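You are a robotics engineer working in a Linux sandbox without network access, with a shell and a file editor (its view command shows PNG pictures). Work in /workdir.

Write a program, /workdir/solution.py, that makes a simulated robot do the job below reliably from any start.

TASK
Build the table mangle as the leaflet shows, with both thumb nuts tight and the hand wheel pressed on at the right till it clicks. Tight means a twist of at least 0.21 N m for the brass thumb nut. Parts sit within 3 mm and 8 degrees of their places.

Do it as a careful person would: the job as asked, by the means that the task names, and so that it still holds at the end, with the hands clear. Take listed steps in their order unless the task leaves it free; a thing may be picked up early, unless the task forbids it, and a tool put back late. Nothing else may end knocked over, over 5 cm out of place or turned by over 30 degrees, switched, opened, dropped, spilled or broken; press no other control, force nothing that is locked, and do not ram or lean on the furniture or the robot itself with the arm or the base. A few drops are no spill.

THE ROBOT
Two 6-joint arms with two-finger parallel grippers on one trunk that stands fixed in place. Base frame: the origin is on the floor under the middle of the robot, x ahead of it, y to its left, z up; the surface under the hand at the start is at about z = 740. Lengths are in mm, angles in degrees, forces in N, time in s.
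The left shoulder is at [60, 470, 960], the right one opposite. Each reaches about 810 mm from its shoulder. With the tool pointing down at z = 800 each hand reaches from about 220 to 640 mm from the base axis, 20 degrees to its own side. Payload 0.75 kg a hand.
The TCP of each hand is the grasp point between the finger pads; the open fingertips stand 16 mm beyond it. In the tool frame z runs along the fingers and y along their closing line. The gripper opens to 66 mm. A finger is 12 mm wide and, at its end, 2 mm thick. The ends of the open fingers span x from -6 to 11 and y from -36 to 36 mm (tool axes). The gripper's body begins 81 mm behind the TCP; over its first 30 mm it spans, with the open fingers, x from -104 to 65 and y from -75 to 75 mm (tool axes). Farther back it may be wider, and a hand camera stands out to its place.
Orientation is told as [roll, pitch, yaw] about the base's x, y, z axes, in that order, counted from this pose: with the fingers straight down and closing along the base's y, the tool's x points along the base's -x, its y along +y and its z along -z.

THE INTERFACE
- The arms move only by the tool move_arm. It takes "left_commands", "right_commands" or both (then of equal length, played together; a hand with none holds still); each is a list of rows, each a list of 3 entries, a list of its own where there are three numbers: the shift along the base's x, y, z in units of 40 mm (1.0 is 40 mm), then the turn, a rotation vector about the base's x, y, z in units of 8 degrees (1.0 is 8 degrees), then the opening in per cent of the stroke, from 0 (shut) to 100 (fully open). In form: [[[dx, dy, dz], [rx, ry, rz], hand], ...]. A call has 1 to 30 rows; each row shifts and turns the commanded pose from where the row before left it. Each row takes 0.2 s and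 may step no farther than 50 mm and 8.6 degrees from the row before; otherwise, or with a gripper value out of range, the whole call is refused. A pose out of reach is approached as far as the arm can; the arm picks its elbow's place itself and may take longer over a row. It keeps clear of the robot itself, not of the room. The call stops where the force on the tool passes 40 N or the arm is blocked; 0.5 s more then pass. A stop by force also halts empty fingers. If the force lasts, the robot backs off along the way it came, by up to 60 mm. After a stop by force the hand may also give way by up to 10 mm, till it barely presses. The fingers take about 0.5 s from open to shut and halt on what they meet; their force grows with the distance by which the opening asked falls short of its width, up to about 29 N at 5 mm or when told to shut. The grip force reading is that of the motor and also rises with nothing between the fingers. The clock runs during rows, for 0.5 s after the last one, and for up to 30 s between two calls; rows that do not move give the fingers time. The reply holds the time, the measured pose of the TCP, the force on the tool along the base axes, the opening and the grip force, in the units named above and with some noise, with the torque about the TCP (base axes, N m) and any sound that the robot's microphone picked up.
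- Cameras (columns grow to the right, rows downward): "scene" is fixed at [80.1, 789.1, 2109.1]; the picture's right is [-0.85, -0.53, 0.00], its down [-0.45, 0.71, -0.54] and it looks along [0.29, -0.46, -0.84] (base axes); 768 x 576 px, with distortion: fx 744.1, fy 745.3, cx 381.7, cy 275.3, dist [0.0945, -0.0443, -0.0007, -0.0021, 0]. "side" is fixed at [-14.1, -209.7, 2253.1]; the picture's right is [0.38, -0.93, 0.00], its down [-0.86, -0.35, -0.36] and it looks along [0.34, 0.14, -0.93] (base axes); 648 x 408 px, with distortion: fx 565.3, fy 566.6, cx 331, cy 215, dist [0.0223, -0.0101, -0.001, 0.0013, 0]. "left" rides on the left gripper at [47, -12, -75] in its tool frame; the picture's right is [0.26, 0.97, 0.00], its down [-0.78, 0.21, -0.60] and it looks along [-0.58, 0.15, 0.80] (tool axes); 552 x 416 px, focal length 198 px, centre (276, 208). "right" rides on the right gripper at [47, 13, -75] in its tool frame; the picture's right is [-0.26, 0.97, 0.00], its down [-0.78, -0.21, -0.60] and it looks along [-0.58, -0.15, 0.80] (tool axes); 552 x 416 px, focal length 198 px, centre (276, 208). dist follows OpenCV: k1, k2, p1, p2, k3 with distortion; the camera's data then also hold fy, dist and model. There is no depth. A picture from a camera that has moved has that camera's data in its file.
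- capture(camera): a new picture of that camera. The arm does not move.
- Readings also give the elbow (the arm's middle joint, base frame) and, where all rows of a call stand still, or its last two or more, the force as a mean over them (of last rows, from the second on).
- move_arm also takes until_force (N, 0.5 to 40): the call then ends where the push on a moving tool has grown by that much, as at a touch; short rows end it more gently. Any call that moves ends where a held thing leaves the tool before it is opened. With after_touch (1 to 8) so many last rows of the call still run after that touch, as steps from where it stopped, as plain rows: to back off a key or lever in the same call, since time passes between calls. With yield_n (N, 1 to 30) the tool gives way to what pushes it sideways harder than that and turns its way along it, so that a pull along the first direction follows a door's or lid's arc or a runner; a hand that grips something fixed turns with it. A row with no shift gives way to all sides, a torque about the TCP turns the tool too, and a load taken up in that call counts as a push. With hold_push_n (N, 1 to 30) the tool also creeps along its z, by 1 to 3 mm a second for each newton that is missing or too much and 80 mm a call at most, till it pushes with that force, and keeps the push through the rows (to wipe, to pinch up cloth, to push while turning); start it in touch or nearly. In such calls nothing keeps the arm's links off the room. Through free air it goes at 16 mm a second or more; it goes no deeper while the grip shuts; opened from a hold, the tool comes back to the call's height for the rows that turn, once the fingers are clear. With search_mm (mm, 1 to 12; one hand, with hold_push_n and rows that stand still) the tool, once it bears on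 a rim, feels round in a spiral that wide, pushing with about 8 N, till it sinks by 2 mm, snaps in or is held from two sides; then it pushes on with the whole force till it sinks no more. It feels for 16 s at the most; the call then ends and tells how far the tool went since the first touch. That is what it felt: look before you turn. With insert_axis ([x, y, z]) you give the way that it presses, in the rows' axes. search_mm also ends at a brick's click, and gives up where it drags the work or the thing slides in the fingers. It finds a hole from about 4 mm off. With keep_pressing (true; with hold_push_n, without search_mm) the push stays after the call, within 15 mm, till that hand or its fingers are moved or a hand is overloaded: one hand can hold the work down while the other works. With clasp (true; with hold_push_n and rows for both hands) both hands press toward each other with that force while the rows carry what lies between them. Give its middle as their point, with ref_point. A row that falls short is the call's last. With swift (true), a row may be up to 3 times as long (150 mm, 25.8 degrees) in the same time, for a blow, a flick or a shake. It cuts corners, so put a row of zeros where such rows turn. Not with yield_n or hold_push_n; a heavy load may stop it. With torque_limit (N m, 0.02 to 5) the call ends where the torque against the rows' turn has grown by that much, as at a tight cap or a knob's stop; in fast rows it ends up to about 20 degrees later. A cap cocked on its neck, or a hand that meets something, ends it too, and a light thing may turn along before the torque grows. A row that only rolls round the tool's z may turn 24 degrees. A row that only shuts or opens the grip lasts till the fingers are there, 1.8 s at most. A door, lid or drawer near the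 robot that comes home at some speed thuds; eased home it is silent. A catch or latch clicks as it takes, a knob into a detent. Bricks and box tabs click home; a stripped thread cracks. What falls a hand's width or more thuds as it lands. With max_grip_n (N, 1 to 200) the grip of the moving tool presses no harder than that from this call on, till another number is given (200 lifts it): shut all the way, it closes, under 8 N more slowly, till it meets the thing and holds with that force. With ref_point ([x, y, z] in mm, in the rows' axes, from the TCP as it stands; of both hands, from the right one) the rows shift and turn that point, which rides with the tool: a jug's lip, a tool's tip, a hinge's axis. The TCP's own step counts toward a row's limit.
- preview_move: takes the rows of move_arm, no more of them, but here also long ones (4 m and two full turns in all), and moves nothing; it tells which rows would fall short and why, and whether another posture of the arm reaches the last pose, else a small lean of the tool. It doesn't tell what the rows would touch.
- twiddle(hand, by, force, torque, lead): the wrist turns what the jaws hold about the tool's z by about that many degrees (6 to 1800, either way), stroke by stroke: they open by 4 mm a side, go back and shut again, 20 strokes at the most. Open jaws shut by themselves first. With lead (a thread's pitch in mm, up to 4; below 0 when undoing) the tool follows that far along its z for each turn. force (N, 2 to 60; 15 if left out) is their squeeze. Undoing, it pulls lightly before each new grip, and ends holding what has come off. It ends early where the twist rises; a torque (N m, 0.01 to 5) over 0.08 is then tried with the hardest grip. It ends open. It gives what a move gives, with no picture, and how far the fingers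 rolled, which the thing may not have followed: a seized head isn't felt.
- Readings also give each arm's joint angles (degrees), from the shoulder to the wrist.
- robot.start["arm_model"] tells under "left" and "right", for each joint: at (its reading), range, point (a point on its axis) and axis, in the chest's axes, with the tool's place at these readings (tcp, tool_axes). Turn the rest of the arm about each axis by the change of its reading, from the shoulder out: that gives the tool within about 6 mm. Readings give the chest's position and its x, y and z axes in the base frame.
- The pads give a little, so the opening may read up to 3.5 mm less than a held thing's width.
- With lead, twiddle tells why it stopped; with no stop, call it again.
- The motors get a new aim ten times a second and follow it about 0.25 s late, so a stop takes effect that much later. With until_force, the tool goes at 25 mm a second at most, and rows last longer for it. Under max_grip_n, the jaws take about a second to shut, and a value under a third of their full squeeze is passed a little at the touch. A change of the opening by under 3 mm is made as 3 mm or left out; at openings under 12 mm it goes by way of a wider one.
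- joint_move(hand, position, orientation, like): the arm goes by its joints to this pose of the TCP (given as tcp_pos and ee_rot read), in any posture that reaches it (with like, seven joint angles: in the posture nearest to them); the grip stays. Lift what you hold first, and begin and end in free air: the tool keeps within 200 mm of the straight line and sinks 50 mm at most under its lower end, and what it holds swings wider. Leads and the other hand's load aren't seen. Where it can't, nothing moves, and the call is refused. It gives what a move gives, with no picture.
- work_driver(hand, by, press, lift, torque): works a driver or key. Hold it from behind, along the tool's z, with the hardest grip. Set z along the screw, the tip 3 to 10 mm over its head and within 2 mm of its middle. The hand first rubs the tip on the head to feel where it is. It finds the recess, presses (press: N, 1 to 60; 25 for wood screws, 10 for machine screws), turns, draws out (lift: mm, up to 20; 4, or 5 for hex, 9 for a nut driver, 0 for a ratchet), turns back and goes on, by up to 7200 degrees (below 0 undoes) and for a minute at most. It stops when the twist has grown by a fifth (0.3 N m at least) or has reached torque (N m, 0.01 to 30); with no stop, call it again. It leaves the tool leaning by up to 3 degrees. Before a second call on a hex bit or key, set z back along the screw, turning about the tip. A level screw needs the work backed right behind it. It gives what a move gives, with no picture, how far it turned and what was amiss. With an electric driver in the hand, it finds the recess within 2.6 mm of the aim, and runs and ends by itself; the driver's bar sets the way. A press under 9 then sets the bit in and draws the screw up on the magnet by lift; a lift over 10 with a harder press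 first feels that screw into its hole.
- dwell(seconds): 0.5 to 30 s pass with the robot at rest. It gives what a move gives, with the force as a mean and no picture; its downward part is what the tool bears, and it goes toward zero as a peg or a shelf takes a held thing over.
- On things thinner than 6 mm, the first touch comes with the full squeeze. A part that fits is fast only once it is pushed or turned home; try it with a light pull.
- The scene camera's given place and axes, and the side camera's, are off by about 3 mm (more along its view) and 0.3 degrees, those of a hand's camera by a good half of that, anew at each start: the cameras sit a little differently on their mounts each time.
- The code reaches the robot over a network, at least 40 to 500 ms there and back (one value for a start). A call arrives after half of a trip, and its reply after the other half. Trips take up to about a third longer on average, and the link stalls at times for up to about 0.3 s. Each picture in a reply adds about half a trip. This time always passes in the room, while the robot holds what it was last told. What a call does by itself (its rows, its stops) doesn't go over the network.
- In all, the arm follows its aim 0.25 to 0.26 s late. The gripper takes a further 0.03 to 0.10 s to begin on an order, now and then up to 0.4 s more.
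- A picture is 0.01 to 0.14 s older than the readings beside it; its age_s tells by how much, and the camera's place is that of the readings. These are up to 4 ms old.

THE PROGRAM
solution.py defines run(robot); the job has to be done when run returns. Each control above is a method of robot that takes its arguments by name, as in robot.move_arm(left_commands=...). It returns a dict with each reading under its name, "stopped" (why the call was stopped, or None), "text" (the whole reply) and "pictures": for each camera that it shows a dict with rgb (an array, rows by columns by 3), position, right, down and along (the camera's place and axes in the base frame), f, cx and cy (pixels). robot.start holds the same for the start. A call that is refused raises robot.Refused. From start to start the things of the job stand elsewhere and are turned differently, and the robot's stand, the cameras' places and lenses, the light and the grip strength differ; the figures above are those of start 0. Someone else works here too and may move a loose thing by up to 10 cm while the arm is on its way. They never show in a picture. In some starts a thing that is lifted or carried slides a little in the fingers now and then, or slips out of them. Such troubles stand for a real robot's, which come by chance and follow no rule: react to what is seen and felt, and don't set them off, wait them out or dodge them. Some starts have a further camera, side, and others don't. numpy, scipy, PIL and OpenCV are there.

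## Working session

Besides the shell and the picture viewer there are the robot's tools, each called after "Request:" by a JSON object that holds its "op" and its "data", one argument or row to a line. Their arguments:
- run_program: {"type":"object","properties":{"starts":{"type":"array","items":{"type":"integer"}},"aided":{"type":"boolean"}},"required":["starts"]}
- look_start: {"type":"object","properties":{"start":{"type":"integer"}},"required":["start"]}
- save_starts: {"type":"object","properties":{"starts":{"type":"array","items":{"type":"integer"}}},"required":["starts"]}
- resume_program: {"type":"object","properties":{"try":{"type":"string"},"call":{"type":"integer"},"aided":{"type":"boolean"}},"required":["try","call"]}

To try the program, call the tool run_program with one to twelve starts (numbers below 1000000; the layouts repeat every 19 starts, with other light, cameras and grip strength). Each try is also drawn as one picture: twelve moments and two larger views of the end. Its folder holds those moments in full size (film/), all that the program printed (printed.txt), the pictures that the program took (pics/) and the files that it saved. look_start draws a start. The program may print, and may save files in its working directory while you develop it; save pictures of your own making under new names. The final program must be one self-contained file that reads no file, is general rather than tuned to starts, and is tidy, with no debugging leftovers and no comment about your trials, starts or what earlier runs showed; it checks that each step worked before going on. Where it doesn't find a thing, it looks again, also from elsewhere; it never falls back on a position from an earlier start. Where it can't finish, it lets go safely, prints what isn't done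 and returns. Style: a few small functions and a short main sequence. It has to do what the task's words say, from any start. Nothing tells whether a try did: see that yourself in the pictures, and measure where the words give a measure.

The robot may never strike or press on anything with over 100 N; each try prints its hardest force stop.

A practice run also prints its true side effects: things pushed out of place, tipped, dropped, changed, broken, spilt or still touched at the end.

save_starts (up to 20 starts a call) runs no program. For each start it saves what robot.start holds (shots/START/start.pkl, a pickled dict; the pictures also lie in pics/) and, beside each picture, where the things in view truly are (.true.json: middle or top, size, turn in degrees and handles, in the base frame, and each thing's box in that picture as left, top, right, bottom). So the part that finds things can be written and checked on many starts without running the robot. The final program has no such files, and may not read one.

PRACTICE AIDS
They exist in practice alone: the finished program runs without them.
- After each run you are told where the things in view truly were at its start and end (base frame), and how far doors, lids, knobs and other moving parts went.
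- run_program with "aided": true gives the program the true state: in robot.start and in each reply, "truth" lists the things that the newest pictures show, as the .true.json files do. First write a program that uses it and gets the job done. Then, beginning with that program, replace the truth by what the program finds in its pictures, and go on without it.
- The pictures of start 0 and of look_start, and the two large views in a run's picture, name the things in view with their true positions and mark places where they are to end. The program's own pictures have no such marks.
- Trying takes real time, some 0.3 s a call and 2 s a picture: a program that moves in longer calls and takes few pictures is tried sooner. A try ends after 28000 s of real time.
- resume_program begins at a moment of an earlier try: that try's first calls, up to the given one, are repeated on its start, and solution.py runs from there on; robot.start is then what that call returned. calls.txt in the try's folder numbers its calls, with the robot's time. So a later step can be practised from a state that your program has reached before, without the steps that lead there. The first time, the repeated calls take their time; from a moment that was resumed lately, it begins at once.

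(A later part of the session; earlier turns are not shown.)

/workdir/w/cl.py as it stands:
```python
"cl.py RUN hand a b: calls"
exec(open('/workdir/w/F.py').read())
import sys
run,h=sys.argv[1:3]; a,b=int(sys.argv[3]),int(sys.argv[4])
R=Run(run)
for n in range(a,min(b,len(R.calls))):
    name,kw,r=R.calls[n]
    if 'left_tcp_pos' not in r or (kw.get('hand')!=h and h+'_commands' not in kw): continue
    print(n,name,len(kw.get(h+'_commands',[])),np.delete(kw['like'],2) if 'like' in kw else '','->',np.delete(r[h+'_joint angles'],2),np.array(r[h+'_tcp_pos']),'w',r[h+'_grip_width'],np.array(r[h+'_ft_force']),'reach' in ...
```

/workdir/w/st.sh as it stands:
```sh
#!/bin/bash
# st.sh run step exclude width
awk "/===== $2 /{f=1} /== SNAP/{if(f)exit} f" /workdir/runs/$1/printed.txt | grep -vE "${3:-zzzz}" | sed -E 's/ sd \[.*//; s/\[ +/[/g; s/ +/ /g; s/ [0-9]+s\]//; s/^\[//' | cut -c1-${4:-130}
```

```bash
cd /workdir && cat src/k_hand.py
```

```text
# ---------------------------------------------------------------- taking and placing

# How far a part may be off, in the tool's axes: as the pads shut on it, while it stays put, and when it slides.
PINCHED, HELD = np.array([0.25, 0.7, 0.25, 1, 0.3, 1]), np.array([0.15, 0.2, 0.15, 0.4, 0.3, 0.4])
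SLIPPED = np.array([3, 0.4, 3, 1, 7, 1])
# The same in the base's axes: as the other hand offers it, and as it is held before the frame.
OFFERED, LENGTHWISE = np.array([2.5, 2.5, 2.5, 1.2, 1.2, 1.2]), np.array([1.5, 4, 1.5, 0.8, 0.8, 0.8])
PADS = shift(PAD, 0, 6)


def sight_loose(cell, arm, part, first):
    """Corrects the pose of a part that is about to be taken; returns how it has moved."""
    view, giver, before = cell.look(arm), cell.holder(part), part.pose
    screens, pivot = cell.screens(arm, part), shift(*part.middle())
    if not first:
        fit = Fit(part, [view], screens, (OFFERED if giver else LYING) / 2, pivot)
    elif giver:
        fit = best_fit(part, [view], screens, OFFERED, pivot)
    else:
        fit = fit_lying(part, part.pose, [view], screens, ROUGHLY_LYING)
    NOTE('loose', part, view, fit)
    if fit.score < (0.45 if first else 0.25) * part.clearness or norm(fit.body.middle() - part.middle()) > 8:
        if not giver:
            part.lose()
        raise Trouble(f'the {part.name} was not where it had been')
    part.pose = fit.pose
    return part.pose @ inv(before)


def retrace(part, view, screens):
    part.tracing = Body(trace(view, part, screens), part.in_tool)


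def sight_pinched(cell, arm):
    """Measures how the shut fingers have lined the part up, and keeps its looks for later pictures."""
    part, view = arm.load, cell.look(arm)
    screens = cell.screens(arm, part)
    fit = Fit(part, [view], screens, PINCHED, view.tool() @ PADS)
    NOTE('held', part, view, fit)
    part.pose, part.in_tool = fit.pose, inv(view.tool()) @ fit.pose
    retrace(part, view, screens)


def find_swung(part, view, screens):
    """Looks for a held part that may have swung round between the pads; returns whether it was found."""
    pivot = view.tool() @ PADS
    bodies = [Body(part.shape, pivot @ turn(Y, a) @ inv(pivot) @ part.pose) for a in range(-60, 61, 15)]
    fit = max((best_fit(body, [view], screens, 1.3 * SLIPPED, pivot) for body in bodies), key=lambda fit: fit.score * fit.met)
    if found := fit.score > 0.5 * part.clearness and fit.met > len(part.tracing.shape.points) / 2:
        part.pose, part.in_tool = fit.pose, inv(view.tool()) @ fit.pose
        retrace(part, view, screens)
    return found


def sight_held(cell, arm, at_frame=False):
    """Measures how the part has moved in the hand and, at the frame, where the hand truly is.

    Returns False if the part is not to be seen where it should be."""
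    part, view, found = arm.load, cell.look(arm), True
    screens, traced = cell.screens(arm, part), Body(part.tracing.shape, view.tool() @ part.tracing.pose)
    if view.shows(carry(traced.pose, traced.shape.points), screens).sum() > 0.6 * len(traced.shape.points):
        fit = cautious_fit(traced, [view], screens, HELD, SLIPPED, view.tool() @ PADS, (3, 2, 1.5, 1.5))
        NOTE('held', part, view, fit)
        if fit.score > 0.25 * part.clearness:
            moved = PADS @ pose_of(fit.step) @ inv(PADS)
            part.in_tool, part.tracing.pose = moved @ part.in_tool, moved @ part.tracing.pose
        else:
            found = find_swung(part, view, screens)
    if at_frame:
        before = view.pose
        NOTE('frame', cell.frame, view, cell.register(view))
        arm.drift = view.pose @ inv(before) @ arm.drift
    return found


def sight_from_aside(cell, arm):
    """Has the other hand's camera measure where a long load is, against the frame; it looks across the load's near end."""
    part, other = arm.load, cell.other(arm)
    points = carry(arm.load_pose(), part.shape.skin(8))
    points = points[(points.mean(0) - points)[:, 1] * SIDE[other.hand] > 0.6 * part.shape.radius]

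    def askew(q):
        return abs(unit((other.tool(q) @ other.camera_in_tool())[:, :3, 3] - points.mean(0))[:, 1])

    with contextlib.suppress(NoWay):
        for _ in range(3):
            view = cell.go_look(other, points, (130, 190), askew, without=[part], steepest=50)
            NOTE('frame', cell.frame, view, cell.register(view))
            fit = best_fit(part, [view], cell.screens(other, part), LENGTHWISE, shift(*part.middle()))
            NOTE('aside', part, view, fit)
            if fit.score > 0.62 * part.clearness:
                part.in_tool = inv(arm.tool()) @ fit.pose
                break
    cell.park(other)


def grasp(cell, part, move):
    """Goes to the part, looks at it again and shuts the fingers on it."""
    arm, goal, part.pose = move.arm, move.way[-1] @ move.grip, move.way[-1]
    arm.set_fingers(move.width + WIDE)
    cell.travel(arm, arm.joints(goal @ shift(z=-BACK_OFF), move.bend))
    seen = sight_loose(cell, arm, part, True) @ goal
    if norm(step_between(goal, seen)) > 9:
        raise Trouble(f'the {part.name} lies otherwise than was thought')
    NOTE('settle', arm.settle(seen @ shift(z=-BACK_OFF), ROUGH))
    arm.glide(seen @ shift(z=-4))
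    NOTE('glide', step_between(arm.tool(), seen @ shift(z=-4)))
    seen = sight_loose(cell, arm, part, False) @ seen
    NOTE('settle', arm.settle(seen))
    arm.set_fingers(0, max_grip_n=part.squeeze)
    NOTE('width', arm.width, move.width, arm.reply[arm.hand + '_grip_force'], step_between(arm.tool(), seen))
    if not -4 < arm.width - move.width < 3:
        arm.set_fingers(move.width + WIDE)
        arm.glide(arm.tool() @ shift(z=-BACK_OFF))
        raise Trouble(f'the fingers missed the {part.name}')
    if giver := cell.holder(part):
        in_giver, giver.load = inv(giver.tool()) @ part.pose, None
        giver.read(arm.reply)
        part.pose = giver.tool() @ in_giver
    arm.load, part.in_tool, part.held_width = part, inv(arm.tool()) @ part.pose, move.width
    part.in_tool[1, 3] -= (part.in_tool @ move.grip)[1, 3]
    sight_pinched(cell, arm)


def let_go(cell, arm, spare):
    """Opens the fingers and draws the hand back along them."""
    cell.things()
    part, arm.load = arm.load, None
    arm.drive([arm.q])
    arm.set_fingers(part.held_width + spare)
    arm.glide(arm.tool() @ shift(z=-BACK_OFF))


def take(cell, part, move):
    cell.park(cell.other(move.arm))
    grasp(cell, part, move)
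    move.arm.glide(shift(z=30) @ move.arm.tool())
    sight_held(cell, move.arm)


def hand_over(cell, part, move):
    giver, taker = move.arm, move.taker.arm
    cell.park(taker)
    cell.travel(giver, giver.joints(move.way[-1] @ move.grip, move.bend))
    giver.settle(move.way[-1] @ move.grip, ROUGH)
    sight_held(cell, giver)
    width = part.held_width
    grasp(cell, part, move.taker._replace(way=[giver.load_pose()]))
    giver.set_fingers(width + WIDE)
    giver.glide(giver.tool() @ shift(z=-BACK_OFF))
    cell.park(giver)
    sight_held(cell, taker)


def lay(cell, part, move):
    arm = move.arm
    cell.travel(arm, arm.joints(move.way[0] @ move.grip, move.bend))
    sight_held(cell, arm)
    goal = move.way[-1] @ inv(part.in_tool)
    arm.glide(shift(z=6) @ goal)
    arm.glide(shift(z=-4) @ goal, 4)
    NOTE('lay', step_between(goal, arm.tool()))
    let_go(cell, arm, WIDE)
    part.pose = move.way[-1]


def fetch(cell, part, ways):
    """Gets the part into a hand that can put it in; returns that move."""
    for _ in range(10):
        for lost in [lost for lost in cell.parts if lost.pose is None]:
            find_again(cell, lost)
        if part.shape in ROLLERS:
            bring_near(cell, part)
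        move = route(cell, part, ways)[0]
        NOTE('move', move)
        if move.kind == 'put':
            return move
        {'take': take, 'pass': hand_over, 'lay': lay}[move.kind](cell, part, move)
    raise Trouble(f'no good grip on the {part.name}')


def misfit(part, pose, goal, axis):
    """How far a corner of the part at the pose is off the goal at most, across the axis and along it."""
    off = carry(pose, part.shape.corners) - carry(goal, part.shape.corners)
    return norm(np.cross(off, axis), axis=1).max(), abs(off @ axis).max()


def approach(arm, near, gate, axis):
    """Brings the load to the gate in small steps, so that the joints stay wound the same way.

    Returns the shift by which the arm has to be led to get there."""
    part, lead = arm.load, np.eye(4)
    for gain, tolerance in zip((0.7, 0.4, 0.3, 0.2), np.array([0.6, 0.8, 1, 1.3]) * part.play):
        arm.glide(lead @ near @ inv(part.in_tool))
        for share in (0.4, 0.7, 1):
            arm.drive([arm.joints(lead @ stepped(near, share * step_between(near, gate)) @ inv(part.in_tool))])
        pose = arm.load_pose()
        NOTE('approach', step_between(gate, pose), lead[:3, 3])
        if misfit(part, pose, gate, axis)[0] < tolerance or arm.strain(arm.q) > MOST_STRAIN:
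            break
        lead = shift(*np.clip(gain * (gate - pose)[:3, 3], -3, 3)) @ lead
    return lead


def nudge(arm, axis, hardest):
    """Stops steering and only pushes along the axis, ever harder; returns whether the hand got on."""
    start = arm.tool()
    for push in np.arange(1.5, hardest, 2.5):
        arm.drive([arm.joints(shift(*axis) @ arm.tool())], push=push * axis)
        NOTE('nudge', push, step_between(start, arm.tool()), arm.force)
        if (arm.tool() - start)[:3, 3] @ axis > 2:
            return True
    arm.drive([arm.q])
    return False


def slide(arm, start, end):
    """Steps the load along a line till it is at the end or stuck; returns how far it still has to go."""
    free, back = arm.force, step_between(end, start)
    length, axis = norm(back[:3]), -unit(back[:3])
    aim = left = (end - arm.load_pose())[:3, 3] @ axis
    while left > 0.7:
        if left - aim < (3 if (free - arm.force) @ axis > 4 else 14):
            aim = min(aim, left + 2) - (min(8, left - 10) if 12 < left < length - 11 else 2)
            arm.drive([arm.joints(stepped(end, back * aim / length) @ inv(arm.load.in_tool))])
        elif nudge(arm, axis, 15 if 3 < left < length - 20 else 7 * (arm.load.play < 2)):
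            off = (end - arm.load_pose())[:3, 3]
            aim = off @ axis
            end = shift(*aim * axis - off) @ end
        else:
            break
        left = (end - arm.load_pose())[:3, 3] @ axis
        NOTE('slide', round(left, 1), round(aim, 1), step_between(end, arm.load_pose()), arm.force - free)
    return left


def slide_in(cell, arm, gate, end):
    """Returns whether the load got to the end; for a bearing it will do to be well within its slot."""
    left = slide(arm, gate, end)
    if arm.load.shape is BEARING and left < (gate - end)[2, 3] - 25:
        end = shift(z=left) @ end
    elif left > 3.5:
        return False
    sight_held(cell, arm, at_frame=True)
    NOTE('misfit', np.array(misfit(arm.load, arm.load_pose(), end, unit((end - gate)[:3, 3]))))
    return max(misfit(arm.load, arm.load_pose(), end, unit((end - gate)[:3, 3]))) < 6


def pushing(arm, force):
    """A level force with that component; what the waist cannot give of it comes from stretching the arm."""
    out = (arm.tool()[:3, 3] - shoulder(arm.hand)) * [1, 1, 0]
    excess = abs(np.cross(out, force)[2]) / 1000 / MOST_WAIST_TORQUE
    return force if excess < 1 else (force + out * (excess - 1) * (force @ force) / (out @ force)) / excess


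def press_on(arm, gate, end):
    """Steps the load on, pushing ever harder where it is held up; returns whether it snapped in."""
    part, axis = arm.load, unit(end[:3, 3] - gate[:3, 3])
    arm.heard, depth, aim, push = '', 0, 0, 0
    for _ in range(90):
        aim = (depth if push else max(aim, depth)) + 1.3
        try:
            arm.drive([arm.joints(shift(*aim * axis) @ gate @ inv(part.in_tool))], push=pushing(arm, push * axis))
        except Stopped:
            push = min(push, 15)
        off = (arm.load_pose() - gate)[:3, 3]
        NOTE('press', push, round(aim, 1), off, arm.force, arm.heard)
        if arm.heard or depth < 12 and (push > 7 or norm(np.cross(off, axis)) > 3.5):
            break
        if off @ axis < aim - (0.9 if push else 2.5):
            push = push + 1.5 if push < 37 else 15
        depth = max(depth, off @ axis)
    arm.drive([arm.q])
    return 'snap' in arm.heard


def go_in(cell, arm, gate, end, aside):
    """Returns whether the load, led that much aside, got to the end; the pan, which nothing centres, has to be right on it."""
    if arm.load.shape is WHEEL:
        return press_on(arm, aside @ gate, aside @ end)
    there = slide_in(cell, arm, aside @ gate, aside @ end)
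    return there and (arm.load.shape is not PAN or abs(step_between(end, arm.load_pose())[:2]).max() < 1.4)


def withdraw(arm, to, axis):
    """Draws the load back along the axis, as far as the pose; returns whether it came free."""
    pose = arm.load_pose()
    depth = (pose - to)[:3, 3] @ axis
    return depth < 1 or slide(arm, shift(*20 * axis) @ pose, shift(*-depth * axis) @ pose) < 10


def check_grip(cell, part, move):
    found = move.arm.width < part.held_width + 3.5 and sight_held(cell, move.arm, at_frame=True)
    if not found or norm(step_between(move.grip, inv(part.in_tool)) / [7, 7, 7, 12, 12, 12]) > 1:
        raise Trouble(f'the {part.name} has shifted in the fingers')


def thread_pan(cell, pan, move, goal):
    """Steps the pan in between the cheeks; where a corner catches, it looks again and tries a little to the sides."""
    arm, hover = move.arm, move.way[0]
    axis = unit((goal - hover)[:3, 3])
    mouth = shift(*11 * axis) @ hover
    for side in (0, 0, 2, -2, 4, -4):
        check_grip(cell, pan, move)
        sight_from_aside(cell, arm)
        poses = shift(y=side) @ [stepped(mouth, share * step_between(mouth, goal)) for share in np.linspace(0, 1, 21)]
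        lead = approach(arm, shift(y=side) @ hover, poses[0], axis)
        for pose in poses[1:]:
            arm.drive([arm.joints(lead @ pose @ inv(pan.in_tool))])
            NOTE('thread', step_between(pose, arm.load_pose()), arm.width, arm.force)
            if norm((arm.load_pose() - pose)[:3, 3]) > 7.5:
                break
        else:
            return
        arm.glide(hover @ inv(pan.in_tool))
    raise Trouble(f'the {pan.name} does not go between the cheeks')


def insert(cell, part, move):
    """Brings the part along its way; where it catches at the gate, it looks again and tries a little to the sides."""
    arm, (hover, gate, end) = move.arm, move.way
    axis = unit(end[:3, 3] - gate[:3, 3])
    near = stepped(gate, 11 * step_between(gate, hover) / norm(hover[:3, 3] - gate[:3, 3]))
    cell.travel(arm, arm.joints(hover @ move.grip, move.bend))
    if part.shape is PAN:
        thread_pan(cell, part, move, near)
    else:
        check_grip(cell, part, move)
        if part.shape is BOARD:
            sight_from_aside(cell, arm)
        arm.settle(hover @ inv(part.in_tool), ROUGH, point=part.in_tool)
        arm.glide(near @ inv(part.in_tool), 2.5)
    across = unit(np.cross(axis, arm.tool()[:3, :3] @ SIGHT_LINE + [0.01, 0.02, 0]))
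    for k, (depth, side) in enumerate(((0, 0), (0, 0), (0, 0), (1.5, 0), (-1.5, 0), (0, 1.5), (0, -1.5), (3, 0), (-3, 0))):
        check_grip(cell, part, move)
        if k == 1 and part.shape.radius > 100:
            sight_from_aside(cell, arm)
        aside = shift(*depth * np.cross(axis, across) + side * across)
        aside = approach(arm, aside @ near, aside @ gate, axis) @ aside
        with contextlib.suppress(Stopped):
            if go_in(cell, arm, gate, end, aside):
                return
        NOTE('poke')
        if not withdraw(arm, near, axis):
            return
    raise Trouble(f'the {part.name} does not go in')


def fit_seated(cell, view, part, seat):
    """Whether the view shows the part at the seat."""
    part.pose = min((seat @ T for T in part.turns), key=lambda T: norm(step_between(part.pose, T)[3:]))
    NOTE('frame', cell.frame, view, cell.register(view))
    screens = cell.screens(cell.arms[view.hand], part)
    fit = best_fit(part, [view], screens, np.array([1.5, 1.5, 2.5, 3, 3, 3]), shift(*part.middle()))
    NOTE('seat', part, view, fit)
    return fit.score > 0.45 * part.clearness and norm(fit.step[:3]) < 3.5 and norm(fit.step[3:]) < 8


def is_seated(cell, arm, part, seat):
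    """Looks whether the part sits at the seat; if it does not seem so, again from elsewhere."""
    if fit_seated(cell, cell.look(arm), part, seat):
        return True
    points = carry(part.pose, part.shape.skin(5 + part.shape.radius / 10))
    views = (cell.go_look(arm, points, (130, 200), flattest=15, steepest=55) for _ in range(2))
    return any(fit_seated(cell, view, part, seat) for view in views)


def lay_by_touch(cell, arm):
    """Lowers the load over the emptiest spot in reach till it touches the table, and lets go."""
    tools = cell.table.pose @ [shift(x, y, 25) for x in range(-200, -100, 30) for y in range(-500, 500, 30)] @ turn(Y, 180)
    tools = tools[np.minimum(*(leeway(arm.joints(shift(z=z) @ tools, 1)) for z in (0, 180))) > 3]
    tool = tools[gaps(FINGER, tools, cell.things(arm.load), 20, 150).argmax()]
    cell.park(cell.other(arm))
    cell.travel(arm, arm.joints(shift(z=180) @ tool, 1))
    with contextlib.suppress(Stopped):
        arm.glide(tool, until_force=12)
    let_go(cell, arm, STROKE)


def put_down(cell):
    """Lays what a hand holds on the table. That part has to be looked for anew, like one that has slipped out."""
    for attempt in range(4):
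        if not (part := next((arm.load for arm in cell.arms.values() if arm.load), None)):
            return
        arm = cell.holder(part)
        try:
            arm.set_fingers(0)
            if arm.width < max(part.held_width - 5, 1.2):
                print(f'the {part.name} slipped out of the fingers')
                part.pose, arm.load = arm.load_pose(), None
            elif attempt < 2:
                ways = [(3 * any_side, [shift(z=30) @ place, place])
                        for any_side in (False, True) for place in free_places(cell, part, any_side)[:16]]
                lay(cell, part, fetch(cell, part, ways))
            else:
                lay_by_touch(cell, arm)
            part.lose()
        except Trouble as trouble:
            print(trouble)


def mount(cell, part, ways, seat):
    """Puts the part in its seat; after any trouble on the way, it begins anew."""
    patience = 8
    while patience > 0:
        try:
            put_down(cell)
            move = fetch(cell, part, ways)
            insert(cell, part, move)
            let_go(cell, move.arm, 22 if part.shape is PAN else NARROW)  # the pan needs room to tip flat
            part.seated = is_seated(cell, move.arm, part, seat)
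            if part.seated:
                return
            part.lose()
            raise Trouble(f'the {part.name} does not sit right')
        except Trouble as trouble:
            print(trouble)
            patience -= 3 if isinstance(trouble, Stopped) else 1
            if isinstance(trouble, NoWay) and part.pose is not None and not cell.holder(part):
                part.lose()
    raise Trouble(f'the {part.name} is not in its place')
```

```bash
cd /workdir && cat src/j_find.py src/m_job.py
```

```text
# ---------------------------------------------------------------- finding the parts

ROUGHLY_LYING, LYING = np.array([5, 5, 1.5, 0.4, 0.4, 8]), np.array([2.5, 2.5, 1.5, 0.4, 0.4, 4])


def fit_lying(part, pose, views, others, doubt):
    """Fits a part that lies on the table, also turned in the ways that look much alike."""
    body = Body(part.shape, pose)
    fit = best_fit(body, views, others, doubt, shift(*body.middle()))
    if len(part.look_alikes) > 1:
        bodies = [Body(part.shape, fit.pose @ T) for T in part.look_alikes]
        body = max(bodies, key=lambda body: sum(evidence(body, view, others) for view in views))
        fit = Fit(body, views, others, ROUGHLY_LYING, shift(*body.middle()), (3, 3, 2, 2))
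    return fit


def depths(points, bodies):
    """How deep each point lies within the bodies."""
    return -np.min([body.shape.gap(carry(inv(body.pose), points), 0) for body in bodies], axis=0)


def overlaps(body, others):
    """Whether the body takes up the place of others; a large one may lie partly on top of them."""
    deep, twins = depths(carry(body.pose, body.shape.skin(5)), others), [o for o in others if o.shape is body.shape]
    return (((deep > 0).mean() > 0.25 if body.shape.radius > 40 else deep.max() > 3)
            or any(norm(twin.middle() - body.middle()) < 18 for twin in twins))


def views_of(body, views, others):
    """The views that show most of the body."""
    return [view for view in views if view.shows(carry(body.pose, body.shape.skin(10)), others).mean() > 0.6]


def search(cell, part, views, rest, places):
    """Fits of the part, lying so, at those of the places where the views show its colour best; with merits, best first."""
    others, fits = cell.things() + [Body(LEAFLET_ZONE, cell.frame.pose)], []
    found = [(colour, pose, view) for view in views for colour, pose in spot(view, part.shape, rest, places, others)]
    found.sort(key=lambda item: -item[0])
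    yaws = (0, 90, 180, 270) if rest[2, 2] < 0.99 else (0, 90) if part.shape in (BEARING, BLOCK) else (0,)
    for colour, pose, view in found[:6]:
        if colour > found[0][0] - 0.25 and all(norm(pose[:3, 3] - fit.pose[:3, 3]) > 6 for _, fit in fits):
            near = [view] + [other for other in views_of(Body(part.shape, pose), views, others) if other is not view]
            for yaw in yaws:
                fit = fit_lying(part, pose @ inv(rest) @ turn(Z, yaw) @ rest, near, cell.things(), ROUGHLY_LYING)
                fits.append(((fit.score + 0.3 * colour) / part.clearness, fit))
    taken = cell.things() + [Body(OFF_TABLE, cell.table.pose)]
    fits = sorted([(merit, fit) for merit, fit in fits if not overlaps(fit.body, taken)], key=lambda pair: -pair[0])
    NOTE('search', part, fits)
    return fits


def search_beside(cell, roller, views):
    """Fits of a roller on either side of the other one, with merits; their rest holds them side by side."""
    others = cell.things()
    bodies = [Body(roller.shape, other.pose @ shift(x)) for other in others if other.shape in ROLLERS for x in (-84.4, 84.4)]
    fits = [fit_lying(roller, body.pose, views_of(body, views, others), others, ROUGHLY_LYING) for body in bodies]
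    NOTE('beside', [round(fit.score, 2) for fit in fits])
    return [(fit.score + 0.25, fit) for fit in fits]


def table_places(cell, part):
    step = max(3, part.shape.radius / 14)
    x, y = np.meshgrid(np.arange(-254, 310, step), np.arange(-640, 640, step))
    return np.dstack([x, y, 0 * x]) + cell.table.pose[:3, 3]


def landing_places(cell, part):
    """Places on the table, and on the flat things that lie on it."""
    places = table_places(cell, part)
    covered = depths(places.reshape(-1, 3) + [0, 0, 6], cell.things()).reshape(places.shape[:2]) > 0
    return places + np.multiply.outer(covered, [0, 0, 11])


def arm_for(cell, y):
    """The arm that is nearer to y, with the other one out of its way."""
    arm = cell.arms['left' if y > 30 else 'right']
    cell.park(cell.other(arm))
    return arm


def rest_under(a, b):
    """The pose of the rest that holds both rollers."""
    axis, middle = a.pose[:3, 1], (a.pose + b.pose)[:3, 3] / 2
    return shift(*middle) @ inv(a.rests[0]) @ turn(Z, np.degrees(np.arctan2(-axis[0], axis[1])))


def find_parts(cell):
    """Takes stock of the table; looks again from elsewhere for what is missing."""
    views, rollers = [], [part for part in cell.parts if part.shape in ROLLERS]
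    for tour in ((-250, -50, 150, 400), (480, 280, 0, -170), (-320, -100, 100, 340)):
        views += [cell.overview(arm_for(cell, y), y) for y in tour]
        for part in [part for part in cell.parts if part.pose is None]:
            fits = search(cell, part, views, part.rests[0], table_places(cell, part))
            fits += search_beside(cell, part, views) if part in rollers else []
            merit, fit = max(fits, key=lambda pair: pair[0], default=(0, None))
            if merit > 0.68:
                part.pose = shift(z=(cell.table.pose @ part.rests[0] - fit.pose)[2, 3]) @ fit.pose
            if all(roller.pose is not None for roller in rollers):
                cell.rest.pose = cell.rest_home = rest_under(*rollers)
        if all(part.pose is not None for part in cell.parts):
            cell.unseen = [Body(LEAFLET_ZONE, cell.frame.pose)]
            return
    raise Trouble('not found: ' + ', '.join(part.name for part in cell.parts if part.pose is None))


def fit_propped(cell, body, views):
    """Fits a part that lies about where the body does, but may be raised and tilted by things under it."""
    size = np.ptp(body.shape.corners, axis=0)
    doubt = np.r_[7, 7, 7, np.degrees(np.arctan2(15, np.sqrt(size @ size - size ** 2)))]
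    for scale, lift in ((1, 5), (0.6, 0), (0.3, 0)):
        body = Body(body.shape, shift(z=lift) @ body.pose)
        fit = best_fit(body, views, cell.things(), scale * doubt, body.pose @ shift(*body.shape.corners.mean(0)), (5, 3, 2, 2))
        body = fit.body
    return fit


def inspect(cell, part, guess):
    """Looks from near by at where the guess lies; returns the best fit of the part there, lying in any way, if there is one."""
    arm, points = arm_for(cell, guess.middle()[1]), carry(guess.pose, part.shape.skin(10))
    views = [cell.go_look(arm, points, part.shape.radius + np.array([110, 190]), steepest=a, flattest=b)
             for a, b in ((85, 55), (45, 25))]

    def merit(fit):
        return sum(evidence(fit.body, view, cell.things()) for view in views) + 0.04 * fit.expected * (fit.pose[2, 2] > 0.9)

    places = landing_places(cell, part)
    places = places[None, norm((places - guess.middle())[..., :2], axis=2) < 15 + part.shape.radius]
    found = [[fit for _, fit in search(cell, part, views, rest, places)] for rest in part.rests]
    if not (flat := [max(fits, key=merit) for fits in found if fits]):
        return []
    best, propped = max(flat, key=merit), max((fit_propped(cell, fit.body, views) for fit in flat), key=merit)
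    NOTE('flat', part, views[1], best)
    NOTE('propped', part, views[1], propped)
    NOTE('merits', [round(merit(f)) for f in flat], round(merit(propped)), best.expected, best.body.middle(), propped.body.middle())
    lead = 0.08 if (propped.body.middle() - best.body.middle())[2] > 3.5 else 0.15
    if merit(propped) > merit(best) + lead * best.expected and not overlaps(propped.body, cell.things()):
        best = propped
    best.pose[2, 3] += max(cell.table.pose[2, 3] - carry(best.pose, part.shape.points)[:, 2].min(), 0)
    return [best] if best.expected > 100 else []


def find_again(cell, part):
    """Looks for a part that has gone, first around where it was last seen; a doubtful find counts once nothing better turns up."""
    views, tried, finds = [], [], []
    for offset in (0, -90, 90, -200, 200, -400, 400, 40, -40):
        y = int(np.clip(part.last_seen[1] + offset, -330, 480))
        views.append(cell.overview(arm_for(cell, y), y))
        rests, places = part.rests[:1 if len(views) < 2 else None], landing_places(cell, part)
        found = [pair for rest in rests for pair in search(cell, part, views[-2:], rest, places)]
        tried = [(place, count) for place, count in tried if count > len(views) - 5]
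        enough = max(0.68 - 0.025 * len(views), 0.5) * part.clearness
        for merit, fit in sorted(found, key=lambda pair: -pair[0]):
            if (merit > max(0.7 - 0.07 * len(views), 0.45) and all(find.score < enough for find in finds)
                    and all(norm(fit.body.middle() - place) > 20 for place, _ in tried)):
                tried.append((fit.body.middle(), len(views)))
                with contextlib.suppress(NoWay):
                    finds += inspect(cell, part, fit.body)
        if any(find.score >= enough for find in finds):
            part.pose = max(finds, key=lambda find: find.score).pose
            return
    raise Trouble(f'the {part.name} was not found')
# ---------------------------------------------------------------- the job

Step = collections.namedtuple('Step', 'name side ways seat')


def steps():
    """The leaflet's steps, with ways and seats in the frame's axes."""
    sides, wheel = (-1, 1), shift(0, -123.5, 69.4) @ turn(X, 90)
    return [Step('drip pan', 0, pan_ways(), shift(z=10.5)),
            *[Step('bearing', s, slide_ways(s, 49.5, (0, 20, 40, 55, 65, 75, 90)), shift(0, 95 * s, 49.5)) for s in sides],
            Step('grey roller', 0, roller_ways(69.5, 86), shift(z=69.5)),
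            Step('cream roller', 0, roller_ways(109.7, 182), shift(z=109.7)),
            *[Step('pressure block', s, slide_ways(s, 122, (0, 10, 20)), shift(0, 95 * s, 122)) for s in sides],
            *[Step('buffer', s, buffer_ways(shift(0, 95 * s, 122)), shift(0, 95 * s, 141.5)) for s in sides],
            Step('top bar', 0, bar_ways(), shift(z=166.3)),
            *[Step('thumb nut', s, nut_ways(s), shift(-19.5 * s, 95 * s, 181.3)) for s in sides],
            Step('feed board', 0, board_ways(), shift(-52, 0, 68)),
            Step('hand wheel', 0, wheel_ways(wheel), wheel)]


def pick_part(cell, step):
    """The loose part for the step; of two, the one that lies more to the step's side."""
    loose = [part for part in cell.parts if part.name == step.name and not part.seated]
    return max(loose, key=lambda part: -np.inf if part.pose is None else step.side * part.pose[1, 3])


def carry_out(cell, step):
    part, seat = pick_part(cell, step), cell.frame.pose @ step.seat
    ways = [(cost, cell.frame.pose @ np.array(way)) for cost, way in step.ways]
    (fasten if part.shape is NUT else mount)(cell, part, ways, seat)


def clear_hands(cell):
    """Lays down what a hand still holds and takes both arms away from the table; each gets two tries."""
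    put_down(cell)
    for arm in 2 * list(cell.arms.values()):
        try:
            cell.park(arm)
        except Trouble as trouble:
            print(trouble)


def run(robot):
    cell, to_do = Cell(robot), steps()
    try:
        cell.find_frame()
        find_parts(cell)
        while to_do:
            carry_out(cell, to_do[0])
            to_do.pop(0)
    except Trouble as trouble:
        print(f'{trouble}; not done:', ', '.join(step.name for step in to_do))
    clear_hands(cell)
```

```bash
cd /workdir && w/st.sh 066_start139 12 'slide|glide|settle' 200 | tail -70; cat w/job.py
```

```text
1215 search feed board [0.27, 0.27] 0.11 [569.1 89.7 772.2 16.8 90. 111.3]
1219 search feed board [0.48, 0.41] 0.37 [697.1 376.6 751.1 -0. -0. -63.2]
1219 search feed board [0.88, 0.88, 0.51, 0.5] 0.73 [537.9 90.3 772.3 -0. 90. -0. ]
no way to bring the feed board to its place
1221 search feed board [] [] []
1228 search feed board [] [] []
1228 search feed board [0.47, 0.46, 0.38, 0.37] 0.35 [661.9 294.2 771.9 -98.3 90. -118.4]
1233 search feed board [0.74] 0.53 [553.9 99.2 750.8 -0. -0.1 1. ]
1233 search feed board [0.75, 0.75, 0.67, 0.65] 0.6 [561. 98.7 772.1 140.4 90. 140.6]
1240 search feed board [0.54, 0.5, 0.26] 0.4 [548.2 71. 751.3 0. -0.3 -0.5]
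1240 search feed board [0.57, 0.57, 0.37, 0.37] 0.42 [554.3 101.2 772.1 -20.5 90. -20.7]
1240 flat feed board left 0.42 70 [1.4 2.8 0. -0. -0. -0.2]
1240 propped feed board left 0.51 132 [0. 0. -0.3 -0.5 -0.1 -0. ]
1240 merits [31, 103] 87 156 [560.2 101.2 772.1] [547.9 62.4 761.5]
1248 search feed board [0.69] 0.55 [551. 93.8 750.6 0. -0.1 -0.2]
1248 search feed board [0.53, 0.52, 0.51, 0.51] 0.38 [560.5 45.2 770.7 -50.4 89.9 -53.5]
1248 flat feed board left 0.38 78 [5.9 -4.6 -1.3 -0.1 -0.1 -14.4]
1248 propped feed board left 0.53 155 [0. 0. 0. 0. 0.2 0. ]
1248 merits [3, 54] 92 196 [566.4 44.9 770.7] [549.5 96.1 771.9]
1254 search feed board [0.32, 0.31, 0.29, 0.29] 0.21 [650.8 258.8 752.2 -0. 0. -172. ]
1254 search feed board [0.49, 0.49, 0.39, 0.36] 0.34 [568.8 159.6 772.7 12.2 89.8 -167.3]
1254 flat feed board left 0.27 70 [-0.7 5.7 0. 0. -0. 2.5]
1254 propped feed board left 0.38 94 [0.2 -0. -0.1 0.2 0.2 0.3]
1254 merits [24, 33] 66 245 [665.7 379.7 772.1] [673.2 379. 775.7]
1260 search feed board [] [] []
1260 search feed board [0.52, 0.52, 0.5, 0.48] 0.36 [542.2 103.7 771.4 82.3 89.8 79.5]
1260 flat feed board left 0.36 84 [-2.7 -2.8 -0.7 0.2 -0. 1.1]
1260 propped feed board left 0.48 139 [-0.1 0.1 -0.4 -0.5 0.8 0.2]
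1260 merits [59] 132 222 [548.1 103.4 771.4] [554.2 101.9 800.5]
1265 search feed board [0.74] 0.53 [553.9 99.2 750.8 -0. -0.1 1. ]
1265 search feed board [0.75, 0.75, 0.67, 0.65] 0.6 [561. 98.7 772.1 140.4 90. 140.6]
1269 search feed board [0.56, 0.53, 0.37] 0.39 [563.7 39.8 750.9 -0. 0. -179.8]
1269 search feed board [0.61, 0.61, 0.58, 0.58] 0.5 [652.9 253.2 761.3 152.7 89.9 -2.4]
1275 search feed board [0.56] 0.41 [570.4 139.5 751.6 -0. 0.1 177.6]
1275 search feed board [0.55, 0.21, 0.21, 0.2] 0.38 [541.4 90.2 771.5 112.5 90. 112. ]
1275 flat feed board left 0.38 88 [-3.4 -0.7 -0.5 0. 0. -9.4]
1275 propped feed board left 0.55 164 [-0.1 -0.1 -0.1 -0.1 -0. 0.1]
1275 merits [57, 58] 166 220 [547.3 90.1 771.5] [557.3 95.9 798.4]
1282 search feed board [0.38, 0.28, 0.23, 0.21] 0.26 [664. 253.7 750.5 0.1 0.1 -153. ]
1282 search feed board [0.36, 0.36, 0.35, 0.33] 0.2 [593.5 340.1 761.6 53.5 90. -9.4]
1282 flat feed board left 0.26 92 [1.7 -3. -0.5 -0. -0.1 6.7]
1282 propped feed board left 0.26 60 [0.4 -0.1 -0.1 0. -0. -0.1]
1282 merits [39, 24] 39 349 [664. 253.7 756.4] [651.7 245.9 757. ]
1286 search feed board [0.56, 0.53, 0.37] 0.39 [563.7 39.8 750.9 -0. 0. -179.8]
1286 search feed board [0.61, 0.61, 0.58, 0.58] 0.5 [652.9 253.2 761.3 152.7 89.9 -2.4]
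no way to bring the feed board to its place
1292 search feed board [0.37, 0.29] 0.28 [578.8 214.3 751.5 -0. -0. 168.9]
1299 search feed board [0.42, 0.29] 0.27 [637.4 301.8 751.3 0. 0. -46.8]
1299 search feed board [0.67, 0.52, 0.52, 0.51] 0.51 [556.7 98.2 771.1 -84.5 89.8 94.8]
1311 search feed board [] [] []
1311 search feed board [0.55, 0.55, 0.54, 0.36] 0.41 [547.2 89.9 770.9 131.6 89.8 -50.4]
1311 flat feed board left 0.39 84 [-1.4 -4.5 -1.1 -0.3 -0.1 2. ]
1311 propped feed board left 0.53 167 [1. -0.1 -0.4 0.5 -0.9 0.7]
1311 merits [69] 86 205 [541.3 93.7 771. ] [543.9 94.9 783.7]
1314 search feed board [0.67, 0.43] 0.48 [551.9 100.3 750.8 -0. -0.1 0.3]
1314 search feed board [0.51, 0.51, 0.47, 0.45] 0.4 [629.5 262.1 760.7 -5. 90. 18.6]
1318 search feed board [0.46, 0.43, 0.28, 0.28] 0.35 [664.3 156. 740.6 0.2 -0. -0.3]
1318 search feed board [0.5, 0.48, 0.47, 0.45] 0.42 [656. 166.9 761.4 -123. 89.9 57. ]
1318 flat feed board left 0.18 69 [-1. -5.9 -0.1 0.1 0. -0.3]
1318 propped feed board left 0.20 75 [-0.1 -1.4 -0.3 0.7 -3. 0. ]
1318 merits [54, 40] 51 380 [665. 277.1 756.9] [665.3 275.7 755.3]
1323 search feed board [0.67, 0.65] 0.48 [551.9 100.3 750.8 -0. -0.1 0.3]
1323 search feed board [0.51, 0.51, 0.45, 0.45] 0.4 [629.5 262.1 760.7 -5. 90. 18.6]
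1330 search feed board [0.33] 0.22 [560.1 152.9 751.9 -0.1 0. -0.5]
1330 search feed board [0.54, 0.51, 0.51, 0.5] 0.39 [538.2 105.4 771.4 -89.5 89.6 -91.4]
1330 flat feed board left 0.36 94 [-0.2 -1.2 -0.7 -0.4 -0.1 0. ]
1330 propped feed board left 0.65 196 [0.1 0.8 -0. -0. 0.2 -0.1]
1330 merits [-43, 47] 188 253 [544.2 105.3 771.4] [559.8 97.7 797.6]
no way to bring the feed board to its place
1330 FAILED the feed board is not in its place
def job(robot):
    c,k0=begin(robot,RESUME); FIX(c)
    for k,step in enumerate(steps()):
        if k<k0 or k in SKIP: continue
        snapshot(c,k)
        if k>LAST: return
        say('=====',k,step.name,step.side)
        try: carry_out(c,step)
        except Trouble as t:
            say('FAILED',t); snapshot(c,100+k); return
        finally: flush_sheet(str(k))
    clear_hands(c); say('ALL DONE')
RESUME=None; LAST=99; SKIP=[]; FIX=lambda c:None
run=recorded(job)
```

```bash
cd /workdir && w/st.sh 066_start139 12 'XXXX' 200 | head -110 | grep -n '' | sed -n '1,110p'
```

```text
1:1035 ===== 12 feed board 0
2:1035 take:l c1.5 w42 t0 az130^ L22 z0
3:1043 loose feed board left 0.80 112 [0.7 2. 2.4 0. -0.1 -0.5]
4:1043 settle [0.2 2.1 1.7 0.1 0.2 -0.5]
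5:1044 glide [5.7 -0.4 2.1 -0.1 -1. 0.3]
6:1045 loose feed board left 0.80 111 [0.6 0.8 0.4 0.1 -0. -0.1]
7:1046 settle [0.1 -0.4 0.7 -0.1 0. 0. ]
8:1047 width 41.0 41.6 32.8 [-0.6 -0.5 0.6 0.2 0.2 -0.4]
9:1048 held feed board left 0.77 99 [-0. -0.2 -0.1 -0.1 0. -0.2]
10:1050 held feed board left 0.75 82 [-0. 0.1 0. 0.1 0. 0. ]
11:1050 pass:l c1.0 w42 t39 az-1v L47 z264 >pass:r c0.7 w12 t84 az96^ L29 z264
12:1055 held feed board left 0.64 70 [-0. -0.1 -0. 0.1 0. -0. ]
13:1060 loose feed board right 0.79 152 [2.5 -2.9 -0.2 0.3 -0.3 0.3]
14:1061 settle [0.7 -1.1 0.3 0.2 0.1 -0.2]
15:1062 glide [-0.2 0.2 -2.1 -0.3 0.1 -0.1]
16:1063 loose feed board right 0.56 108 [1.2 0.2 -0.7 0.1 -0.7 -0.2]
17:1064 settle [0.8 0.6 -0.6 -0.3 0.4 -0.3]
18:1065 width 11.0 11.5 33.5 [-0.2 0.2 -0.6 -0.3 0.3 -0. ]
19:1066 held feed board right 0.74 52 [-0.1 0.6 -0.1 0.2 -0. -0.4]
20:1072 held feed board right 0.76 50 [0. -0. 0. -0. -0.2 -0. ]
21:1072 put:r c3.6 w12 t84 az42v L4 z69
22:1080 EVENT None stopped in row 1 (right hand): the held thing left the tool; the commanded pose is now the measured one
23:the right arm was stopped in row 1 (right hand): the held thing left the tool; the commanded pose is now the measured one
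24:the feed board slipped out of the fingers
25:1091 search feed board [] [] []
26:1098 search feed board [] [] []
27:1098 search feed board [0.76, 0.71, 0.64, 0.64] 0.64 [531.3 97.8 771. -14.3 89.6 -14.5]
28:1105 search feed board [0.49, 0.28] 0.34 [555.9 48. 751.2 -0. -0. 0. ]
29:1105 search feed board [0.54, 0.54, 0.21, 0.2] 0.38 [534.4 101.8 773.2 45. 89.7 44.6]
30:1105 flat feed board left 0.38 116 [-3. -1.3 0.2 0.1 -0. 0.2]
31:1105 propped feed board left 0.56 171 [0.1 0.2 -0. -0.2 0.1 -0.2]
32:1105 merits [-11, 74] 183 295 [541.4 105.2 772.3] [556.9 101.8 797.4]
33:1111 search feed board [0.34, 0.31, 0.29, 0.24] 0.23 [651.3 255.9 752.1 -0. 0. -171.4]
34:1111 search feed board [0.41, 0.4, 0.36, 0.35] 0.28 [628.8 235. 761.3 133.2 89.9 -111.5]
35:1111 flat feed board left 0.20 67 [1.1 3.9 -2.4 -0.1 0.1 -0.6]
36:1111 propped feed board left 0.38 130 [0.6 0.5 -0. -0.3 0.8 -0.7]
37:1111 merits [18, 1] 43 322 [631.8 337.7 754.6] [638.5 231.7 766.3]
38:1114 search feed board [0.66] 0.45 [552.2 62. 750.9 -0. -0.1 0.6]
39:1114 search feed board [0.75, 0.75, 0.61, 0.5] 0.64 [542.9 97.5 771.2 169.7 89.7 -10.3]
40:1118 search feed board [0.48, 0.17] 0.33 [555.2 125. 751.1 0. -0. -0.2]
41:1118 search feed board [0.54, 0.54, 0.5, 0.48] 0.39 [533.7 106.5 773.7 162. 89.7 162. ]
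42:1118 flat feed board left 0.35 102 [4. 2.8 0.2 -0.1 -0. -2.7]
43:1118 propped feed board left 0.54 122 [-0.1 -0. 0.3 0.1 -1. -0.4]
44:1118 merits [9, 48] 157 282 [546.8 116.9 772.2] [571.4 120.4 772.7]
45:1125 search feed board [0.49, 0.37, 0.32, 0.28] 0.37 [663.7 156.4 740.5 0.1 0. 0. ]
46:1125 search feed board [0.54, 0.53, 0.47, 0.46] 0.45 [653.1 162.8 761. -166.9 89.8 13.3]
47:1125 flat feed board left 0.32 99 [0.5 -1.9 -0.5 0. -0.2 -22.2]
48:1125 propped feed board left 0.31 80 [-0.2 -0.3 -0.1 0. 0.4 0.1]
49:1125 merits [62, 76] 75 303 [647.3 234.1 760.6] [649.2 231.1 766.8]
50:1129 search feed board [0.47, 0.43, 0.37, 0.35] 0.36 [663. 144.4 739.2 0.1 0. -0.1]
51:1129 search feed board [0.39, 0.38, 0.38, 0.37] 0.23 [640.4 275.9 772.1 118.5 89.9 -125.6]
52:1129 flat feed board left 0.23 100 [11.2 0.2 0.2 0. -0.1 -8.1]
53:1129 propped feed board left 0.22 82 [0.2 0.2 0.2 0.1 -1.4 -0.1]
54:1129 merits [89, 25] 87 421 [661. 260. 757.2] [661.6 260.7 759.6]
55:1137 search feed board [0.66] 0.45 [552.2 62. 750.9 -0. -0.1 0.6]
56:1137 search feed board [0.61, 0.5, 0.49, 0.46] 0.49 [641.3 255.4 761.6 170.7 90. -165.1]
57:1142 search feed board [0.79, 0.52, 0.42] 0.7 [541.9 82.7 751. -0. 0.2 -179.8]
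58:1142 search feed board [0.96, 0.96, 0.27, 0.27] 0.73 [534.9 90.3 772.2 -0.2 90. -0.2]
59:no way to bring the feed board to its place
60:1144 search feed board [0.78, 0.34, 0.28] 0.61 [548.9 109.4 751.1 0. -0.1 0.6]
61:1150 search feed board [] [] []
62:1150 search feed board [0.51, 0.49, 0.29, 0.29] 0.28 [555.9 143.8 772.2 -146.5 89.8 33.2]
63:1150 flat feed board left 0.26 97 [4.9 -8.3 -0. 0.1 -0. -0.5]
64:1150 propped feed board left 0.35 82 [-1.3 0.2 -1.2 0.8 -1.1 -0.9]
65:1150 merits [36] 53 360 [549.3 138.3 772. ] [571.6 126.4 795.4]
66:1157 search feed board [0.78, 0.34, 0.23] 0.61 [548.9 109.4 751.1 0. -0.1 0.6]
67:1157 search feed board [0.79, 0.76, 0.59, 0.58] 0.62 [540.9 99.4 772.6 -97.3 90. 82.9]
68:1164 search feed board [] [] []
69:1164 search feed board [0.57, 0.57, 0.27, 0.26] 0.41 [537.5 95.5 772.8 169. 89.6 -11. ]
70:1164 flat feed board left 0.41 189 [-12.8 5.3 0.6 -0.1 -0.4 -2.4]
71:1164 propped feed board left 0.52 174 [0. -0.1 -0. 0. 0. -0.1]
72:1164 merits [17] 146 451 [531.6 95.5 772.7] [535.2 96.6 796.3]
73:1168 search feed board [0.37, 0.36, 0.35, 0.29] 0.24 [661.2 257.4 751.8 0. 0. 26.3]
74:1168 search feed board [0.45, 0.45, 0.44, 0.44] 0.35 [623.2 357.7 760.9 -166.3 90. -139.7]
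75:1168 flat feed board left 0.24 116 [11.8 -3.7 0.8 0. 0. 4. ]
76:1168 propped feed board left 0.45 130 [0.2 -0. 0.1 0. 0. -0. ]
77:1168 merits [69, 55] 70 483 [661.2 257.4 757.7] [689.6 388. 766.6]
78:1170 search feed board [0.83] 0.61 [553.3 90.2 750.8 -0. -0.1 0.8]
79:1170 search feed board [0.71, 0.71, 0.62, 0.59] 0.56 [561. 90.4 772.1 124.3 90. 124.4]
80:1179 search feed board [0.7] 0.52 [541.6 40.7 750.5 0.1 0. 0.1]
81:1179 search feed board [0.72, 0.39, 0.39, 0.37] 0.56 [574.9 97.5 773.3 90.3 89.4 -93. ]
82:1179 flat feed board left 0.56 111 [8.6 -0.4 1.2 -0.6 0. -5.8]
83:1179 propped feed board left 0.66 148 [-0.1 -0.1 0.2 -0.8 0.7 -0.5]
84:1179 merits [56, 88] 135 189 [569. 97.8 773.3] [564.8 97.6 782.8]
85:no way to bring the feed board to its place
86:1182 search feed board [0.73] 0.54 [555.1 83.4 751.2 0. -0.1 -0.3]
87:1188 search feed board [0.54] 0.37 [546.6 83.8 753.5 -0.3 0.1 -1. ]
88:1188 search feed board [0.65, 0.65, 0.6, 0.58] 0.48 [539.4 97.6 774.1 0.2 89.5 179.4]
89:1188 flat feed board left 0.48 157 [-2.9 -0.8 2. 0. 0.5 1.1]
90:1188 propped feed board left 0.42 135 [0.5 -0. 0.6 0.2 -0.9 0. ]
91:1188 merits [15, 85] 76 314 [533.5 97.7 774.1] [544.5 90.9 796.1]
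92:1196 search feed board [0.73] 0.54 [555.1 83.4 751.2 0. -0.1 -0.3]
93:1196 search feed board [0.56, 0.56, 0.54, 0.53] 0.38 [541.1 100.4 772.5 15.7 89.8 -168.4]
94:1203 search feed board [] [] []
95:1203 search feed board [0.71, 0.7, 0.5, 0.5] 0.55 [556.1 76.3 772.4 -143.2 90. -145.3]
96:1203 flat feed board left 0.55 150 [9.6 -6.3 0.4 -0. 0. -0.1]
97:1203 propped feed board left 0.58 193 [0. 2.7 -0.3 0.3 -0.3 0. ]
98:1203 merits [138] 205 264 [562. 76.1 772.4] [544.5 94.6 806.6]
99:1208 search feed board [] [] []
100:1208 search feed board [0.62, 0.59, 0.27, 0.27] 0.44 [541. 96.1 772.1 5.6 89.8 -179. ]
101:1215 search feed board [] [] []
102:1215 search feed board [0.27, 0.27] 0.11 [569.1 89.7 772.2 16.8 90. 111.3]
103:1219 search feed board [0.48, 0.41] 0.37 [697.1 376.6 751.1 -0. -0. -63.2]
104:1219 search feed board [0.88, 0.88, 0.51, 0.5] 0.73 [537.9 90.3 772.3 -0. 90. -0. ]
105:no way to bring the feed board to its place
106:1221 search feed board [] [] []
107:1228 search feed board [] [] []
108:1228 search feed board [0.47, 0.46, 0.38, 0.37] 0.35 [661.9 294.2 771.9 -98.3 90. -118.4]
109:1233 search feed board [0.74] 0.53 [553.9 99.2 750.8 -0. -0.1 1. ]
110:1233 search feed board [0.75, 0.75, 0.67, 0.65] 0.6 [561. 98.7 772.1 140.4 90. 140.6]
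```

```bash
cd /workdir && sed -n '1070,1084p' runs/066_start139/calls.txt | cut -c1-260; python w/cl.py 066_start139 right 1070 1082 | cut -c1-240; tail -30 runs/066_start139/printed.txt | cut -c1-300
```

```text
1070 1767.3 s joint_move
1071 1768.7 s joint_move
1072 1768.9 s capture
1073 1771.2 s joint_move
1074 1773.0 s joint_move
1075 1774.8 s joint_move
1076 1776.7 s joint_move
1077 1778.5 s joint_move
1078 1780.3 s joint_move
1079 1781.3 s joint_move
1080 1782.3 s move_arm
1081 1783.3 s move_arm
1082 1784.2 s joint_move
1083 1785.4 s move_arm
1084 1787.3 s joint_move
1073 joint_move 0 [ 37.   21.3  78.8 100.   58.8 115.2] -> [ 37.2  23.4  78.8  99.5  59.  114.9] [ 415.1   11.  1153.9] w 11.0 [ 3.1  1.7 -0.6] False 1771.2
1074 joint_move 0 [ 40.5  27.   78.6  48.1  54.3 107.3] -> [ 40.4  27.4  79.1  48.1  54.3 107.1] [407.8 -15.4 976.5] w 11.0 [-0.4 -0.5  0.3] False 1773.0
1075 joint_move 0 [43.9 30.9 78.7 -3.8 50.  99.7] -> [43.7 31.5 78.6 -3.1 50.6 99.4] [467.6 -92.8 893. ] w 11.0 [1.1 0.  0.3] False 1774.8
1076 joint_move 0 [ 47.3  34.7  79.2 -55.6  45.8  92.1] -> [ 47.2  35.5  79.1 -54.7  46.2  91.7] [ 544.8 -119.6  911.4] w 11.0 [ 1.1  0.4 -0.1] False 1776.7
1077 joint_move 0 [  50.7   38.6   79.2 -107.1   41.7   84.5] -> [  50.7   39.1   79.2 -106.3   41.9   84.3] [570.  -49.7 974.8] w 11.0 [0.6 0.4 0.9] False 1778.5
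1078 joint_move 0 [  54.1   42.5   79.3 -158.5   37.6   76.9] -> [  54.1   43.1   79.5 -158.1   37.3   76.5] [504.3  67.2 986.5] w 11.0 [0.  0.5 0.2] False 1780.3
1079 joint_move 0 [  54.    54.4   75.1 -158.3   37.9   77.1] -> [  54.1   55.    75.9 -157.9   37.4   76.5] [507.4  70.3 867.7] w 11.4 [-1.5 -2.3  0.4] False 1781.3
1080 move_arm 1  -> [  53.7   56.3   74.6 -158.7   37.4   77.2] [511.4  71.2 862.9] w 0.0 [-1.  -1.9  1.7] False 1782.3
1081 move_arm 2  -> [  53.7   56.3   74.6 -158.7   37.4   77.2] [511.5  71.1 862.8] w 0.0 [0.6 0.3 0.4] False 1783.3
```

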